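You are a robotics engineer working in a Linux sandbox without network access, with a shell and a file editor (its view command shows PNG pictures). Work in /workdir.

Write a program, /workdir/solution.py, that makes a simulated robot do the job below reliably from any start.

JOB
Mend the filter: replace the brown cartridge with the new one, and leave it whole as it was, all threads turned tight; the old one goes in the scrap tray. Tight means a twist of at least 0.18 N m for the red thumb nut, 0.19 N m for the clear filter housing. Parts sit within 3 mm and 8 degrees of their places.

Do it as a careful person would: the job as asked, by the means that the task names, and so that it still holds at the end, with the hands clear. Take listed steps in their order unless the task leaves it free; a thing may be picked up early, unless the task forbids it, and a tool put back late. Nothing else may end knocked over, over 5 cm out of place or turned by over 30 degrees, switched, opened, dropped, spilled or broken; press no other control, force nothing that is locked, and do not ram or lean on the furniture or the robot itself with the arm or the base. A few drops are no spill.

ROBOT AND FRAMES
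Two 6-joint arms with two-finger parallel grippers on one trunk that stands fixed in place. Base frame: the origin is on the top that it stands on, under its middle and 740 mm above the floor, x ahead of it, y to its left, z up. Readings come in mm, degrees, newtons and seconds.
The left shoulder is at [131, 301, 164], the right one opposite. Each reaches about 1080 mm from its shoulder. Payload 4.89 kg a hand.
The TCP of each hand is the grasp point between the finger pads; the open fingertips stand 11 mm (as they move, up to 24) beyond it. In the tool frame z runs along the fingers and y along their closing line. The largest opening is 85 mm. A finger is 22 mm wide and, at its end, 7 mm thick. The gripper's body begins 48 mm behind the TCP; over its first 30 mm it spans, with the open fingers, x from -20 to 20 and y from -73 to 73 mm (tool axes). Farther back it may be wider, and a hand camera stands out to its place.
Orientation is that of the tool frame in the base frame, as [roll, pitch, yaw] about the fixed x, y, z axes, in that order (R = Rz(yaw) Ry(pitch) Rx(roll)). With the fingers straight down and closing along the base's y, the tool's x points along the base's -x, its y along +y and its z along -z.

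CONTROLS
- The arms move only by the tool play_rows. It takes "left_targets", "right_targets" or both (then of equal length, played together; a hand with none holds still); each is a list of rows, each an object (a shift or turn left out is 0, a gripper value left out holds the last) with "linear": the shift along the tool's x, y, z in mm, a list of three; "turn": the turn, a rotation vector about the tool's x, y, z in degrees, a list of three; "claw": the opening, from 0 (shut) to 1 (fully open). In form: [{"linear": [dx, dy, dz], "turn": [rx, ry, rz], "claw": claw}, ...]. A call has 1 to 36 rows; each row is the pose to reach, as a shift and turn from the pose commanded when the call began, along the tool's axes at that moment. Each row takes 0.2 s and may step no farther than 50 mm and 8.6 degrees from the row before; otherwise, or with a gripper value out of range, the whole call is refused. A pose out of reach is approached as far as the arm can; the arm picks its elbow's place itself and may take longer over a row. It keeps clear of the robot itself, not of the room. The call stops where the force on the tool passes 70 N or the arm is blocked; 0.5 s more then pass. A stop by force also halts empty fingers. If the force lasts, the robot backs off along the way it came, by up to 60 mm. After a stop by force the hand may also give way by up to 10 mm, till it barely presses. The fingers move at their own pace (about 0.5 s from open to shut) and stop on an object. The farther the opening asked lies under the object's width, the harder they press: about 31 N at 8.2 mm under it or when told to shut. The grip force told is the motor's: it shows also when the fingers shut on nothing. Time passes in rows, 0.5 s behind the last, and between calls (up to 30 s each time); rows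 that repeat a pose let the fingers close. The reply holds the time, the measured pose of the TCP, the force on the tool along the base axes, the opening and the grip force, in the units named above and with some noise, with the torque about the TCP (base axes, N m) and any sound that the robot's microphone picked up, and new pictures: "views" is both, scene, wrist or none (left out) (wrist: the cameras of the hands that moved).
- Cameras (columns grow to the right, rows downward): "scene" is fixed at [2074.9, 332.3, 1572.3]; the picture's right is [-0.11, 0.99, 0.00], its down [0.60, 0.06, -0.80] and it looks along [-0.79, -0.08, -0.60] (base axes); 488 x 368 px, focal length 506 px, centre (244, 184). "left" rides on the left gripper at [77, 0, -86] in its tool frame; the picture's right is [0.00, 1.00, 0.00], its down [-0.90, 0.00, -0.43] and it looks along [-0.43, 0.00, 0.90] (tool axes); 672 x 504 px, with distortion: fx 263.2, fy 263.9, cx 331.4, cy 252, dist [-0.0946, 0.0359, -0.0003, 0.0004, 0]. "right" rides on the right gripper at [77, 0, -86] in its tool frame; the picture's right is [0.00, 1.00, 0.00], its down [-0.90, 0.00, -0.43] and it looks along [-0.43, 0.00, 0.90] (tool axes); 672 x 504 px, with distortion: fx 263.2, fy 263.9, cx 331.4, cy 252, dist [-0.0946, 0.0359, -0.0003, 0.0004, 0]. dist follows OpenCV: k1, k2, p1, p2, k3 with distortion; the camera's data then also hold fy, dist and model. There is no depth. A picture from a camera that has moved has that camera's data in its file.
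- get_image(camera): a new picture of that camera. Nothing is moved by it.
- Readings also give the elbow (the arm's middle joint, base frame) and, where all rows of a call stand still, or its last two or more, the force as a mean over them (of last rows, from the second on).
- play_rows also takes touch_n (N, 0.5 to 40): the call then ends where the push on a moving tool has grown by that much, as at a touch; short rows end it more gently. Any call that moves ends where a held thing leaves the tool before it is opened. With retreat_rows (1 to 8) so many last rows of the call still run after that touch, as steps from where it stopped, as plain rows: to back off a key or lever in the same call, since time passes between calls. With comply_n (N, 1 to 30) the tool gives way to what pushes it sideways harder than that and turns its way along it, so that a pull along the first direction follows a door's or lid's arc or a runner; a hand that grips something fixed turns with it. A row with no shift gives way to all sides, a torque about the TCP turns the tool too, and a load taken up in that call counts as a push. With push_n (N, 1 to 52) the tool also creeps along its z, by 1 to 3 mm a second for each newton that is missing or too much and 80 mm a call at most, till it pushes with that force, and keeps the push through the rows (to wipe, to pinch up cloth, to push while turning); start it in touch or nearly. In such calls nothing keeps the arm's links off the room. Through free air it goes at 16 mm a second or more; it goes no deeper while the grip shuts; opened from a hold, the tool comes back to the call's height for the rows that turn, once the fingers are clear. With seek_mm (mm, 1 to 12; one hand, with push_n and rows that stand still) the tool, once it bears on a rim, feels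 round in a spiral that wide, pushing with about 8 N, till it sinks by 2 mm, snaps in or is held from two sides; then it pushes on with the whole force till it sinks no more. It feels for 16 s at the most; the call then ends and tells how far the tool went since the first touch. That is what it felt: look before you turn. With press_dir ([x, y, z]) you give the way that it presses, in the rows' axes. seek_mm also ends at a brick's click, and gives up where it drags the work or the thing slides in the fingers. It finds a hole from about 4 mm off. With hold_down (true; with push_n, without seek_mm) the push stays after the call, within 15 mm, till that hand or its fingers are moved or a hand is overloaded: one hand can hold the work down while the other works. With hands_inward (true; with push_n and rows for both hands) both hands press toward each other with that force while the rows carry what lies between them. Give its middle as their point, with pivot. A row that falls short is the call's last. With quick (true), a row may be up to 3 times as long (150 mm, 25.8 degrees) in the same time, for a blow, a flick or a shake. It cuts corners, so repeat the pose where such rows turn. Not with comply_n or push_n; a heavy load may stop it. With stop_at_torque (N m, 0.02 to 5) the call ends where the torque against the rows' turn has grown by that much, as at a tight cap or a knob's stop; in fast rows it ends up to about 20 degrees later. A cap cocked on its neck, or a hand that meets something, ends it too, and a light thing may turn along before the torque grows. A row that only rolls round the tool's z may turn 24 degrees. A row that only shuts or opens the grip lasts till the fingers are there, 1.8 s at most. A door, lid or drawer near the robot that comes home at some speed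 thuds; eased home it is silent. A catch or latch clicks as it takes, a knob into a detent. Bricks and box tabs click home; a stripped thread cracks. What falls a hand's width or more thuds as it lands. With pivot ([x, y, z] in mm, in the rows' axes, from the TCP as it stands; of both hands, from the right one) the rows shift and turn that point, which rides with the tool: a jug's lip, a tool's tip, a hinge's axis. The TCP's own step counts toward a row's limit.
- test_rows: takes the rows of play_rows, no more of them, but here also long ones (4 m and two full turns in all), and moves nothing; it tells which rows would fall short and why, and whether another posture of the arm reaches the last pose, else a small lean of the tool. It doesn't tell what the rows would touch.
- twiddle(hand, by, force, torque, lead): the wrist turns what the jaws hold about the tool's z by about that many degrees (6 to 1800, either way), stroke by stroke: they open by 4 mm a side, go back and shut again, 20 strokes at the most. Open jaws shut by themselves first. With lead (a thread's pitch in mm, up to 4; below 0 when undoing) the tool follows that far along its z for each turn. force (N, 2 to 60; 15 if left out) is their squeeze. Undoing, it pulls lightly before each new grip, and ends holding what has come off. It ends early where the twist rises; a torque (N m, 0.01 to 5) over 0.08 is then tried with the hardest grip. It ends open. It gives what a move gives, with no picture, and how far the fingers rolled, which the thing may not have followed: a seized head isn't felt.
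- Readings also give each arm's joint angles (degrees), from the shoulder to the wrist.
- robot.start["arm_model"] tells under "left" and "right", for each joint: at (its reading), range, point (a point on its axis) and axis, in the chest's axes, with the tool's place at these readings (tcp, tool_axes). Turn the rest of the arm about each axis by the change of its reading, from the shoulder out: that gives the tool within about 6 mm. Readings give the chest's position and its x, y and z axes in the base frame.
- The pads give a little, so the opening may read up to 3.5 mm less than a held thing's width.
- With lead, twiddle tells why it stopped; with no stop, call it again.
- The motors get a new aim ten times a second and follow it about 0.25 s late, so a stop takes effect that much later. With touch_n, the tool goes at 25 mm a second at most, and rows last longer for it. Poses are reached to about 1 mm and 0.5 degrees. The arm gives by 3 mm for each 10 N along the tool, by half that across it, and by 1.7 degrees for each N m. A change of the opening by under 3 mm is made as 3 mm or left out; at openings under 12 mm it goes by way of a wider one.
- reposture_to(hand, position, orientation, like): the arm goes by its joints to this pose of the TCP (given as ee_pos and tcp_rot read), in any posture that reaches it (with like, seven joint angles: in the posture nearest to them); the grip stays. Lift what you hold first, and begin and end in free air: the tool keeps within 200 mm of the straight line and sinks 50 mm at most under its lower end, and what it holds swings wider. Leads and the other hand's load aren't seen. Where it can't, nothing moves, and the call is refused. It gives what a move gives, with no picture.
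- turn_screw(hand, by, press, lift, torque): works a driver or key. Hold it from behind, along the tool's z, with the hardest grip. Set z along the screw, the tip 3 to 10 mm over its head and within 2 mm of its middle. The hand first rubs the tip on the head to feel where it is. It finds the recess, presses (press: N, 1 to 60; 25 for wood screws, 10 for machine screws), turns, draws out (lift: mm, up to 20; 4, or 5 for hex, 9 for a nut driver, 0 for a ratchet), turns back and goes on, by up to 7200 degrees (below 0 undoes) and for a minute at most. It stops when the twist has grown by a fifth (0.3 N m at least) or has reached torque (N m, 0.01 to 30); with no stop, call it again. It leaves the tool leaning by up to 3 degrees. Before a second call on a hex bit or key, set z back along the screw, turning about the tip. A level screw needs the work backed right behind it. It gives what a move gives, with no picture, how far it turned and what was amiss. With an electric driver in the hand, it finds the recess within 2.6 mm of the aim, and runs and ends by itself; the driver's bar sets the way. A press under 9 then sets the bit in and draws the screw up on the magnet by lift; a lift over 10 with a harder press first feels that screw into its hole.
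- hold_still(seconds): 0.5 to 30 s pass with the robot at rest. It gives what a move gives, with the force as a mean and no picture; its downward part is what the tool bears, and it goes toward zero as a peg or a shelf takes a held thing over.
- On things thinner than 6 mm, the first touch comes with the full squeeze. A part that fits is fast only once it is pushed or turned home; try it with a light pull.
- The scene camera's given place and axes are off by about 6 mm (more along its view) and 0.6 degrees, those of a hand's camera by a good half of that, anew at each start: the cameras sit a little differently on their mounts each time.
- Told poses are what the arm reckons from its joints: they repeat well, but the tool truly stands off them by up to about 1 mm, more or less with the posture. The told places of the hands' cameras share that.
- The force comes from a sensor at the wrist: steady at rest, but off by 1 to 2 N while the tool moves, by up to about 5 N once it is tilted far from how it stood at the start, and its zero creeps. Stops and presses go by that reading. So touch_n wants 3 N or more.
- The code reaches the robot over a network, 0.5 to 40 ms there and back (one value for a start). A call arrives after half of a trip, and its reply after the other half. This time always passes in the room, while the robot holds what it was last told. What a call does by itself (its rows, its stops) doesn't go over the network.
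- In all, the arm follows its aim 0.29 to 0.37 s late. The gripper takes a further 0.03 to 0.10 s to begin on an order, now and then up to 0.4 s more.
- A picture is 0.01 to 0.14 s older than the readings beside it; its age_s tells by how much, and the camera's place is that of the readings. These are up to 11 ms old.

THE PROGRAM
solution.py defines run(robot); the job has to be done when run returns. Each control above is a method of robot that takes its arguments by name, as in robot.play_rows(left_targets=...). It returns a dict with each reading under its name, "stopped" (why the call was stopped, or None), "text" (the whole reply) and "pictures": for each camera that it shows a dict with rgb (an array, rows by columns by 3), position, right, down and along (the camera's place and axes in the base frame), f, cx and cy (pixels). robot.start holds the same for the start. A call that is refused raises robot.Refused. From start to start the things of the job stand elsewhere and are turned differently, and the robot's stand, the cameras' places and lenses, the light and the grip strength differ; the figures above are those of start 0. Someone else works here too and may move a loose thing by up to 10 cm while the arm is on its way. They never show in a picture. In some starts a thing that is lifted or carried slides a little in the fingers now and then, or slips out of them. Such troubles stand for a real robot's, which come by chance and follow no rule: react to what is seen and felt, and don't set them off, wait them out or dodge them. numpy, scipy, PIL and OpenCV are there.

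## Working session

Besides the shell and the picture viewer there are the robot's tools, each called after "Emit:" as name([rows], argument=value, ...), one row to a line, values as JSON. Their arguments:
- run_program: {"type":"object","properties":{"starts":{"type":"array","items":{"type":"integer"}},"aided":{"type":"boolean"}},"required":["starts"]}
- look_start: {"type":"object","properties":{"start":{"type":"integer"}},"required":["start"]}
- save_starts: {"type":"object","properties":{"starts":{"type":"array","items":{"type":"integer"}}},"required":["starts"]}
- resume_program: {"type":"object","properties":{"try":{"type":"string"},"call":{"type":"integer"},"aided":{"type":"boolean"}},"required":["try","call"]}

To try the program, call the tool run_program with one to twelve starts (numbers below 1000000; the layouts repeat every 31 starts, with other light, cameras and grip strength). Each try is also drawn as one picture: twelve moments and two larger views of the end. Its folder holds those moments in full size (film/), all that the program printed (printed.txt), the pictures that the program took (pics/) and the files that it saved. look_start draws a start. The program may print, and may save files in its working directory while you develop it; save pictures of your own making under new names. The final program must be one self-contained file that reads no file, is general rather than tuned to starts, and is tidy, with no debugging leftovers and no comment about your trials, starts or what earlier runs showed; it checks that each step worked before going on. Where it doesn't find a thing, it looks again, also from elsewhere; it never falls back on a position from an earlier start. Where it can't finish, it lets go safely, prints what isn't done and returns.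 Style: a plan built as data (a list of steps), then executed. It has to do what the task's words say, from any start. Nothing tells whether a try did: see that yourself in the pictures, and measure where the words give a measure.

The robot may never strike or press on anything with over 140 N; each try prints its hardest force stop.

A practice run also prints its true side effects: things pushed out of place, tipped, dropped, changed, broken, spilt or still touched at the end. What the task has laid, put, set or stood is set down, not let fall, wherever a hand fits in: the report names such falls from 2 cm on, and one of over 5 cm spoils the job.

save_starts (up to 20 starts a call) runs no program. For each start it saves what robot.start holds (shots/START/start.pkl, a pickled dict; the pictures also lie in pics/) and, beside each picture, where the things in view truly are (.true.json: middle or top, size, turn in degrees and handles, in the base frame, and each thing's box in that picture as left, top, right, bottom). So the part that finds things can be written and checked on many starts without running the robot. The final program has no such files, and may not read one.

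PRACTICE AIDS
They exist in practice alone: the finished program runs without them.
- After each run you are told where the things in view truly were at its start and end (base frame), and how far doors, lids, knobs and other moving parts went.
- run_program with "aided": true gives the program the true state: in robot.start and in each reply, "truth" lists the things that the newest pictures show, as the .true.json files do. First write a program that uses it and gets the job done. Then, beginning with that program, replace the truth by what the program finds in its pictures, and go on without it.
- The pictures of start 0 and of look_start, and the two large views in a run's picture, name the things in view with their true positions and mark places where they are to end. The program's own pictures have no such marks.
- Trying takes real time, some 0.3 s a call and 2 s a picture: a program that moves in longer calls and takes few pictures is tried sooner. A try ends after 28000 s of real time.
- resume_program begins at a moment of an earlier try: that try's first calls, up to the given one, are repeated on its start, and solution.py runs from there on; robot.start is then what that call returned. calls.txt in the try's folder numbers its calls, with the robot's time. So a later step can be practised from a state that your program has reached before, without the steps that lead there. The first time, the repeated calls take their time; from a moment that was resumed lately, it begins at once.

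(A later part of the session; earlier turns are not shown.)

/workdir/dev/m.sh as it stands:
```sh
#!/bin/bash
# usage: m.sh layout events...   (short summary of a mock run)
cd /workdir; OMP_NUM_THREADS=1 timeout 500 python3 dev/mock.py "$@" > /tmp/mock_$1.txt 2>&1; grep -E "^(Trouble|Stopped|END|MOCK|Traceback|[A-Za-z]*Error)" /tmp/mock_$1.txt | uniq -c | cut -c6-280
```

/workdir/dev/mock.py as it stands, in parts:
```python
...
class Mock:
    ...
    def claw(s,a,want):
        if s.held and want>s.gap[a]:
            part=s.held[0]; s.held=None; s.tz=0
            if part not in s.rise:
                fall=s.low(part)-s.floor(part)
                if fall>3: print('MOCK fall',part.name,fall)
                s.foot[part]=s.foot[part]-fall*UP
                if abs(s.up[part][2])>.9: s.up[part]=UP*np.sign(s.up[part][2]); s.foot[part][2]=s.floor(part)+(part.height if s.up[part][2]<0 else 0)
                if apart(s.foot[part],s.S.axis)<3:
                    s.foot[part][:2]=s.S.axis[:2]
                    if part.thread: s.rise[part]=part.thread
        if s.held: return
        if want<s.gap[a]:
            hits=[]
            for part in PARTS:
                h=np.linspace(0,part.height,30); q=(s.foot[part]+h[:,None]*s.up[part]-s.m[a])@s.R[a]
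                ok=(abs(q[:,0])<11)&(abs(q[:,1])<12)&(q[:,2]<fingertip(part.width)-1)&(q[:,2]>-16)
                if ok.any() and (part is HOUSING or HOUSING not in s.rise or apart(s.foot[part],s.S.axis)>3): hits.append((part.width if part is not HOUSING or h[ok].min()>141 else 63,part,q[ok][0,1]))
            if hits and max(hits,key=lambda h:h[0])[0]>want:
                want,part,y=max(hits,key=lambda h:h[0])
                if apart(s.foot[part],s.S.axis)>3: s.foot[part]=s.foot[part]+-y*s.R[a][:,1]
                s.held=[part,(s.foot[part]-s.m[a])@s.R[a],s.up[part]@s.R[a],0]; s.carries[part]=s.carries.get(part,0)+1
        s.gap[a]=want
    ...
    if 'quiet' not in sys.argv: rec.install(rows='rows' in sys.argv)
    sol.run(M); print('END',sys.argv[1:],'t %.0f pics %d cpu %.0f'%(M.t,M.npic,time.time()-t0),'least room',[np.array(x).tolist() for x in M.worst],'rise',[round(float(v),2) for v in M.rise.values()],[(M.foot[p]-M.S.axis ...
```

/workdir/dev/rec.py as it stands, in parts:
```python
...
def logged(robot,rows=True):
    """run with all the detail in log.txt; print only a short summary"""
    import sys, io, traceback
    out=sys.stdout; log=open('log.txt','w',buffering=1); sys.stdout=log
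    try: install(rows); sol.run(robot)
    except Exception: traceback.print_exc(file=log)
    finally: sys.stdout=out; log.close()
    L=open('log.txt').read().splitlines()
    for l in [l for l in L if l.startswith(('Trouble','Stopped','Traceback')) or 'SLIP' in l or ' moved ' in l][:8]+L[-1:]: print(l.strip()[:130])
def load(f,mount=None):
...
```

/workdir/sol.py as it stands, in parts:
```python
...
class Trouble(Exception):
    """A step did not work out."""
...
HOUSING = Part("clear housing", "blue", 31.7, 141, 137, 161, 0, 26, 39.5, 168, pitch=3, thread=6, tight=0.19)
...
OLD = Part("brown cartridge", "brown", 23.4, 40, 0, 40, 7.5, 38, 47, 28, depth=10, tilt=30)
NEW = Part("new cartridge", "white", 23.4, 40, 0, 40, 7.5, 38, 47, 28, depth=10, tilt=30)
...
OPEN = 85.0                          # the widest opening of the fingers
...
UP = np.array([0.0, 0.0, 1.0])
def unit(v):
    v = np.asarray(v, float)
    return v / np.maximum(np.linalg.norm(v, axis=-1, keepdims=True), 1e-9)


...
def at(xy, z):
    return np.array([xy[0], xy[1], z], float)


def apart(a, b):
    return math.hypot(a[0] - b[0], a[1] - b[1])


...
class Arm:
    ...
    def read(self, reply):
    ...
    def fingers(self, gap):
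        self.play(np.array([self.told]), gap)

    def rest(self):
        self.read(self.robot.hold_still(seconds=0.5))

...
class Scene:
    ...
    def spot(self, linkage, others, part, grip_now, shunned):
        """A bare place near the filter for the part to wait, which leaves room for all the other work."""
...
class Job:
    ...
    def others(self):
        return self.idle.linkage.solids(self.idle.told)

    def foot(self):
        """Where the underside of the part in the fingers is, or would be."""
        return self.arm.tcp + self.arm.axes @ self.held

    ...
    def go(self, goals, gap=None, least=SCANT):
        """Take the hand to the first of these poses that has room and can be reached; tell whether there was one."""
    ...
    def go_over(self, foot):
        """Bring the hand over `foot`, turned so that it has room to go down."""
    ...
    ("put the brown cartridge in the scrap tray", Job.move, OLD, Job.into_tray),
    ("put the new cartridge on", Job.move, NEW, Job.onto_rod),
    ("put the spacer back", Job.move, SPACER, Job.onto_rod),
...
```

```bash
cd /workdir; python3 - <<'E'
s=open('/workdir/dev/mock.py').read()
s=s.replace("                if apart(s.foot[part],s.S.axis)<3:\n                    s.foot[part][:2]","""                if s.up[part][2]<-.9 and part.bore: s.up[part]=UP; s.foot[part][2]-=part.height
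                if .05<abs(s.up[part][2])<=.9: c=s.foot[part]+s.up[part]*part.height/2; s.up[part]=unit(s.up[part]*[1,1,0]); s.foot[part]=at(c,part.radius)-s.up[part]*part.height/2
                if apart(s.foot[part],s.S.axis)<3:
                    s.foot[part][:2]""")
s=s.replace("    sol.run(M);","    if 'topple' in sys.argv: import topple; topple.install()\n    sol.run(M);")
open('/workdir/dev/mock.py','w').write(s)
E
cat > dev/topple.py <<'E'
"""dev: tip each part out of the fingers once, over the place where it was to be set down"""
import sol, numpy as np
from sol import *
def install():
    done=set(); sd=Job.set_down
    def set_down(self,foot):
        part,arm=self.part,self.arm
        if part in done: return sd(self,foot)
        done.add(part); dice=np.random.default_rng(int(abs(arm.tcp[0]*1000)))
        if part is OLD: self.go_over(self.scene.spot(arm.linkage,self.others(),part,part,[]))
        d=dice.uniform(22,30) if part is HOUSING else dice.uniform(50,65) if part.height>20 else dice.uniform(0,25)
        up=0 if part.height>20 else 90
        goals=[arm.told+[0,0,up,0,s*d] for s in ((-1,) if part.tilt else (1,-1))]
        print('    TOPPLE',part.name,d,self.go(goals))
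        arm.fingers(OPEN); arm.rest(); arm.fingers(0)
        raise Trouble('tipped out on purpose')
    Job.set_down=set_down
    P=sol.PLAN; i=[p[0] for p in P].index('put the new cartridge on')
    P[:]=P[:4]+[('new aside',Job.move,NEW,Job.aside)]+P[4:i]+P[-1:]
E
cat > dev/stub_topple.py <<'E'
import sys; sys.path[:0]=['/workdir','/workdir/dev']
import rec, topple
def run(robot): topple.install(); rec.logged(robot)
E
sed -i "s/or ' moved ' in l\]\[:8\]/or ' moved ' in l if 'on purpose' not in l and 'moved' not in l][:8]/" dev/rec.py
dev/m.sh 7 topple
```

```text
 1 MOCK fall new cartridge 70.0
 1 Trouble: tipped out on purpose.
 1 MOCK fall clear housing 72.46478875519772
 1 Trouble: tipped out on purpose.
 1 MOCK fall red thumb nut 156.28732543313043
 1 Trouble: tipped out on purpose.
 1 MOCK fall teal disc 155.80538087486428
 1 Trouble: tipped out on purpose.
 1 MOCK fall carbon block 66.8844148145502
 1 Trouble: tipped out on purpose.
 1 MOCK fall blue spacer 155.63369173735765
 1 Trouble: tipped out on purpose.
 1 MOCK fall brown cartridge 69.82267513265069
 1 Trouble: tipped out on purpose.
 1 END ['7', 'topple'] t 531 pics 62 cpu 180 least room [11.0, 400, [282.0, -158.0, 81.0, 50.0, 45.0]] rise [] [[160, 80, 0], [-120, -120, 0], [40, 220, 0], [-200, -100, 0], [160, -100, 0], [265, 222, 4], [60, -120, 0]]
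```

```bash
cd /workdir; cp dev/stub_topple.py solution.py
```

```text
(no output)
```

Emit:
run_program(starts=[264,248,249,257,269,253,251,252,259,277], aided=true)

```text
start 264: the program ran to its end; ended at 444 s after 200 calls; force stops 0; side effects: none; picture: runs/022_start264/film.png
truly, at the start (base frame, mm): new cartridge middle [164.0, -149.0, 20.0], turned 84.0 degrees; blue spacer ring middle [85.0, -85.0, 83.0], turned 45.0 degrees; black carbon block middle [85.0, -85.0, 108.0], turned 45.0 degrees; teal pressure disc middle [85.0, -85.0, 132.0], turned 45.0 degrees; clear filter housing middle [85.0, -85.0, 107.0], turned 45.0 degrees; brown cartridge middle [85.0, -85.0, 58.0], turned 45.0 degrees; filter scrap top [270.0, 196.0, 4.0], turned 30.0 degrees
truly, at the end (base frame, mm): new cartridge middle [125.0, -225.0, 20.0], turned -121.0 degrees; blue spacer ring middle [85.0, -85.0, 83.0], turned 45.0 degrees; black carbon block middle [85.0, -85.0, 108.0], turned 45.0 degrees; clear filter housing middle [298.0, -94.0, 33.0], turned -121.0 degrees; brown cartridge middle [85.0, -85.0, 58.0], turned 45.0 degrees; filter scrap top [270.0, 196.0, 4.0], turned 30.0 degrees; scrap tray middle [270.0, 196.0, 18.0], turned 30.0 degrees
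Trouble: the fingers did not close on the clear housing.
Trouble: the fingers did not close on the clear housing.
Trouble: the fingers did not close on the clear housing.
Trouble: the fingers did not close on the clear housing.
Trouble: the fingers did not close on the clear housing.
Stopped: it did not work in 6 attempts.
Not done: unscrew the housing and set it aside; measure the nut; unscrew the nut and set it aside; set the disc aside; set the car

start 248: the program ran to its end; ended at 809 s after 289 calls; force stops 0; side effects: filter housing on the floor; picture: runs/022_start248/film.png
truly, at the start (base frame, mm): new cartridge middle [192.0, -47.0, 20.0], turned 134.0 degrees; blue spacer ring middle [191.0, 92.0, 83.0], turned 45.0 degrees; black carbon block middle [191.0, 92.0, 108.0], turned 45.0 degrees; teal pressure disc middle [191.0, 92.0, 132.0], turned 45.0 degrees; red thumb nut middle [191.0, 92.0, 145.0], turned 45.0 degrees; clear filter housing middle [191.0, 92.0, 107.0], turned 45.0 degrees; brown cartridge middle [191.0, 92.0, 58.0], turned 45.0 degrees; filter scrap top [338.0, 280.0, 4.0], turned 9.0 degrees
truly, at the end (base frame, mm): new cartridge middle [251.0, -28.0, 20.0], turned 137.0 degrees; blue spacer ring middle [191.0, 92.0, 83.0], turned 45.0 degrees; black carbon block middle [191.0, 92.0, 108.0], turned 45.0 degrees; teal pressure disc middle [191.0, 92.0, 132.0], turned 45.0 degrees; clear filter housing middle [1339.0, -209.0, -707.0], turned -152.0 degrees; brown cartridge middle [191.0, 92.0, 58.0], turned 45.0 degrees; filter scrap top [335.0, 290.0, 4.0], turned 9.0 degrees
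Trouble: the clear housing is not to be seen.
Trouble: the clear housing is not to be seen.
Trouble: the clear housing is not to be seen.
Trouble: the clear housing is not to be seen.
Trouble: the clear housing is not to be seen.
Stopped: it did not work in 6 attempts.
Not done: unscrew the housing and set it aside; measure the nut; unscrew the nut and set it aside; set the disc aside; set the car

start 249: the program ran to its end; ended at 906 s after 432 calls; force stops 0; side effects: none; picture: runs/022_start249/film.png
truly, at the start (base frame, mm): new cartridge middle [29.0, -255.0, 20.0], turned -132.0 degrees; blue spacer ring middle [85.0, -85.0, 83.0], turned 45.0 degrees; black carbon block middle [85.0, -85.0, 108.0], turned 45.0 degrees; teal pressure disc middle [85.0, -85.0, 132.0], turned 45.0 degrees; clear filter housing middle [85.0, -85.0, 107.0], turned 45.0 degrees; brown cartridge middle [85.0, -85.0, 58.0], turned 45.0 degrees; filter scrap top [344.0, 70.0, 4.0], turned 81.0 degrees; scrap tray middle [344.0, 70.0, 18.0], turned 81.0 degrees
truly, at the end (base frame, mm): new cartridge middle [205.0, -145.0, 20.0], turned 137.0 degrees; blue spacer ring middle [205.0, 135.0, 6.0], turned -69.0 degrees; black carbon block middle [-36.0, 135.0, 19.0], turned 128.0 degrees; teal pressure disc middle [225.0, -25.0, 6.0], turned -88.0 degrees; red thumb nut middle [-14.0, -224.0, 7.0], turned -179.0 degrees; clear filter housing middle [84.0, 136.0, 81.0], turned -113.0 degrees; brown cartridge middle [346.0, 70.0, 24.0], turned 38.0 degrees; filter scrap top [344.0, 70.0, 4.0], turned 81.0 degrees; scrap tray middle [344.0, 70.0, 18.0], turned 81.0 degrees
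Done: take the hand away

start 257: the program ran to its end; ended at 815 s after 276 calls; force stops 0; side effects: filter housing on the floor; picture: runs/022_start257/film.png
truly, at the start (base frame, mm): new cartridge middle [212.0, -94.0, 20.0], turned -22.0 degrees; blue spacer ring middle [226.0, 57.0, 83.0], turned 45.0 degrees; black carbon block middle [226.0, 57.0, 108.0], turned 45.0 degrees; teal pressure disc middle [226.0, 57.0, 132.0], turned 45.0 degrees; clear filter housing middle [226.0, 57.0, 107.0], turned 45.0 degrees; brown cartridge middle [226.0, 57.0, 58.0], turned 45.0 degrees; filter scrap top [409.0, 239.0, 4.0], turned 22.0 degrees
truly, at the end (base frame, mm): new cartridge middle [287.0, -63.0, 20.0], turned -16.0 degrees; blue spacer ring middle [226.0, 57.0, 83.0], turned 45.0 degrees; black carbon block middle [226.0, 57.0, 108.0], turned 45.0 degrees; teal pressure disc middle [226.0, 57.0, 132.0], turned 45.0 degrees; red thumb nut middle [226.0, 57.0, 145.0], turned 45.0 degrees; clear filter housing middle [1323.0, -327.0, -707.0], turned 46.0 degrees; brown cartridge middle [226.0, 57.0, 58.0], turned 45.0 degrees; filter scrap top [391.0, 310.0, 4.0], turned 7.0 degrees
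Trouble: the clear housing is not to be seen.
Trouble: the clear housing is not to be seen.
Trouble: the clear housing is not to be seen.
Trouble: the clear housing is not to be seen.
Trouble: the clear housing is not to be seen.
Stopped: it did not work in 6 attempts.
Not done: unscrew the housing and set it aside; measure the nut; unscrew the nut and set it aside; set the disc aside; set the car

start 269: the program ran to its end; ended at 1023 s after 499 calls; force stops 0; side effects: none; picture: runs/022_start269/film.png
truly, at the start (base frame, mm): new cartridge middle [194.0, -121.0, 20.0], turned -112.0 degrees; black carbon block middle [191.0, 92.0, 108.0], turned 45.0 degrees; teal pressure disc middle [191.0, 92.0, 132.0], turned 45.0 degrees; clear filter housing middle [191.0, 92.0, 107.0], turned 45.0 degrees; brown cartridge middle [191.0, 92.0, 58.0], turned 45.0 degrees; filter scrap top [479.0, 288.0, 4.0], turned 9.0 degrees; scrap tray middle [479.0, 288.0, 18.0], turned 9.0 degrees
truly, at the end (base frame, mm): 
Trouble: the right arm was held up on its way.
Trouble: the right arm was held up on its way.
Trouble: the right arm was held up on its way.
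Trouble: the right arm was held up on its way.
Trouble: the right arm was held up on its way.
Done: take the hand away

start 253: the program ran to its end; ended at 953 s after 353 calls; force stops 0; side effects: filter housing on the floor; picture: runs/022_start253/film.png
truly, at the start (base frame, mm): new cartridge middle [92.0, -209.0, 20.0], turned 22.0 degrees; blue spacer ring middle [50.0, -120.0, 83.0], turned 45.0 degrees; black carbon block middle [50.0, -120.0, 108.0], turned 45.0 degrees; teal pressure disc middle [50.0, -120.0, 132.0], turned 45.0 degrees; red thumb nut middle [50.0, -120.0, 145.0], turned 45.0 degrees; clear filter housing middle [50.0, -120.0, 107.0], turned 45.0 degrees; brown cartridge middle [50.0, -120.0, 58.0], turned 45.0 degrees; filter scrap top [235.0, 127.0, 4.0], turned 70.0 degrees
truly, at the end (base frame, mm): new cartridge middle [189.0, -161.0, 20.0], turned -160.0 degrees; blue spacer ring middle [50.0, -120.0, 83.0], turned 45.0 degrees; black carbon block middle [50.0, -120.0, 108.0], turned 45.0 degrees; teal pressure disc middle [50.0, -120.0, 132.0], turned 45.0 degrees; red thumb nut middle [50.0, -120.0, 145.0], turned 45.0 degrees; clear filter housing middle [132.0, -637.0, -707.0], turned 27.0 degrees; brown cartridge middle [50.0, -120.0, 58.0], turned 45.0 degrees; filter scrap top [234.0, 162.0, 4.0], turned 80.0 degrees
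Trouble: the clear housing is not to be seen.
Trouble: the clear housing is not to be seen.
Trouble: the clear housing is not to be seen.
Trouble: the clear housing is not to be seen.
Trouble: the clear housing is not to be seen.
Stopped: it did not work in 6 attempts.
Not done: unscrew the housing and set it aside; measure the nut; unscrew the nut and set it aside; set the disc aside; set the car

start 251: the program ran to its end; ended at 758 s after 396 calls; force stops 0; side effects: none; picture: runs/022_start251/film.png
truly, at the start (base frame, mm): new cartridge middle [323.0, -72.0, 20.0], turned 74.0 degrees; blue spacer ring middle [226.0, -14.0, 83.0], turned 45.0 degrees; black carbon block middle [226.0, -14.0, 108.0], turned 45.0 degrees; teal pressure disc middle [226.0, -14.0, 132.0], turned 45.0 degrees; clear filter housing middle [226.0, -14.0, 107.0], turned 45.0 degrees; brown cartridge middle [226.0, -14.0, 58.0], turned 45.0 degrees; filter scrap top [490.0, 179.0, 4.0], turned 68.0 degrees; scrap tray middle [490.0, 179.0, 18.0], turned 68.0 degrees
truly, at the end (base frame, mm): new cartridge middle [287.0, -134.0, 20.0], turned 80.0 degrees; blue spacer ring middle [79.0, -52.0, 6.0], turned 48.0 degrees; black carbon block middle [167.0, 167.0, 19.0], turned 93.0 degrees; teal pressure disc middle [387.0, 46.0, 6.0], turned 74.0 degrees; red thumb nut middle [367.0, -53.0, 7.0], turned 160.0 degrees; clear filter housing middle [187.0, -194.0, 81.0], turned -92.0 degrees; brown cartridge middle [227.0, -14.0, 58.0], turned 45.0 degrees; filter scrap top [490.0, 179.0, 4.0], turned 68.0 degrees; leaflet middle [-190.0, 83.0, 133.0], turned 41.0 degrees
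. t210 [226.4 -14.2 338.4 270.    0. ] at [226.5 -14.7 236.7] gap 0.0 SLIP stopped in row 4 (right hand): the held thing left the 
Trouble: what the hand held slipped out of it.
Trouble: the hand has no free way with the blue spacer.
Trouble: the hand has no free way with the blue spacer.
Trouble: the hand has no free way with the blue spacer.
Trouble: the hand has no free way with the blue spacer.
Trouble: the hand has no free way with the blue spacer.
Stopped: it did not work in 6 attempts.
Not done: set the spacer aside; put the brown cartridge in the scrap tray; take the hand away.

start 252: the program ran to its end; ended at 358 s after 163 calls; force stops 0; side effects: none; picture: runs/022_start252/film.png
truly, at the start (base frame, mm): new cartridge middle [176.0, 291.0, 20.0], turned 60.0 degrees; blue spacer ring middle [230.0, 0.0, 83.0], turned -90.0 degrees; black carbon block middle [230.0, 0.0, 108.0], turned -90.0 degrees; teal pressure disc middle [230.0, 0.0, 132.0], turned -90.0 degrees; red thumb nut middle [230.0, 0.0, 145.0], turned -90.0 degrees; clear filter housing middle [230.0, 0.0, 107.0], turned -90.0 degrees; brown cartridge middle [230.0, 0.0, 58.0], turned -90.0 degrees; leaflet middle [478.0, 237.0, 133.0], turned -85.0 degrees
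truly, at the end (base frame, mm): 
Trouble: the fingers did not close on the clear housing.
Trouble: the fingers did not close on the clear housing.
Trouble: the fingers did not close on the clear housing.
Trouble: the fingers did not close on the clear housing.
Trouble: the fingers did not close on the clear housing.
Stopped: it did not work in 6 attempts.
Not done: unscrew the housing and set it aside; measure the nut; unscrew the nut and set it aside; set the disc aside; set the car

start 259: the program ran to its end; ended at 970 s after 442 calls; force stops 0; side effects: none; picture: runs/022_start259/film.png
truly, at the start (base frame, mm): new cartridge middle [0.0, 187.0, 20.0], turned 136.0 degrees; black carbon block middle [130.0, 100.0, 108.0], turned -90.0 degrees; clear filter housing middle [130.0, 100.0, 107.0], turned -90.0 degrees; brown cartridge middle [130.0, 100.0, 58.0], turned -90.0 degrees; filter scrap top [30.0, -229.0, 4.0], turned -60.0 degrees
truly, at the end (base frame, mm): 
Trouble: the fingers did not close on the clear housing.
Trouble: the fingers did not close on the clear housing.
Done: take the hand away

start 277: the program ran to its end; ended at 353 s after 163 calls; force stops 0; side effects: none; picture: runs/022_start277/film.png
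truly, at the start (base frame, mm): new cartridge middle [87.0, 173.0, 20.0], turned -140.0 degrees; blue spacer ring middle [230.0, 0.0, 83.0], turned -90.0 degrees; black carbon block middle [230.0, 0.0, 108.0], turned -90.0 degrees; teal pressure disc middle [230.0, 0.0, 132.0], turned -90.0 degrees; red thumb nut middle [230.0, 0.0, 145.0], turned -90.0 degrees; clear filter housing middle [230.0, 0.0, 107.0], turned -90.0 degrees; brown cartridge middle [230.0, 0.0, 58.0], turned -90.0 degrees; leaflet middle [463.0, 327.0, 133.0], turned -82.0 degrees
truly, at the end (base frame, mm): new cartridge middle [360.0, -76.0, 20.0], turned -97.0 degrees; blue spacer ring middle [230.0, 0.0, 83.0], turned -90.0 degrees; black carbon block middle [230.0, 0.0, 108.0], turned -90.0 degrees; teal pressure disc middle [230.0, 0.0, 132.0], turned -90.0 degrees; red thumb nut middle [230.0, 0.0, 145.0], turned -90.0 degrees; clear filter housing middle [131.0, 137.0, 33.0], turned -88.0 degrees; brown cartridge middle [230.0, 0.0, 58.0], turned -90.0 degrees; filter scrap top [138.0, -197.0, 4.0], turned -88.0 degrees; leaflet middle [463.0, 327.0, 133.0], turned -82.0 degrees; scrap tray middle [138.0, -197.0, 18.0], turned -88.0 degrees
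Trouble: the fingers did not close on the clear housing.
Trouble: the fingers did not close on the clear housing.
Trouble: the fingers did not close on the clear housing.
Trouble: the fingers did not close on the clear housing.
Trouble: the fingers did not close on the clear housing.
Stopped: it did not work in 6 attempts.
Not done: unscrew the housing and set it aside; measure the nut; unscrew the nut and set it aside; set the disc aside; set the car
```

```bash
cd /workdir; ls; wc -l src/*.py sol.py; ls runs | tail -20
```

```text
__pycache__
dev
keep
pics
runs
shots
sol.py
solution.py
src
start0
   102 src/0_head.py
    53 src/a_geom.py
   109 src/b1_view.py
   296 src/b2_find.py
   133 src/c_room.py
    90 src/d_arm.py
   246 src/e_scene.py
   514 src/f_job.py
    36 src/g_plan.py
  1595 sol.py
  3174 total
021_start234
021_start238
021_start239
021_start240
021_start242
021_start243
021_start244
021_start245
021_start246
021_start247
022_start248
022_start249
022_start251
022_start252
022_start253
022_start257
022_start259
022_start264
022_start269
022_start277
```

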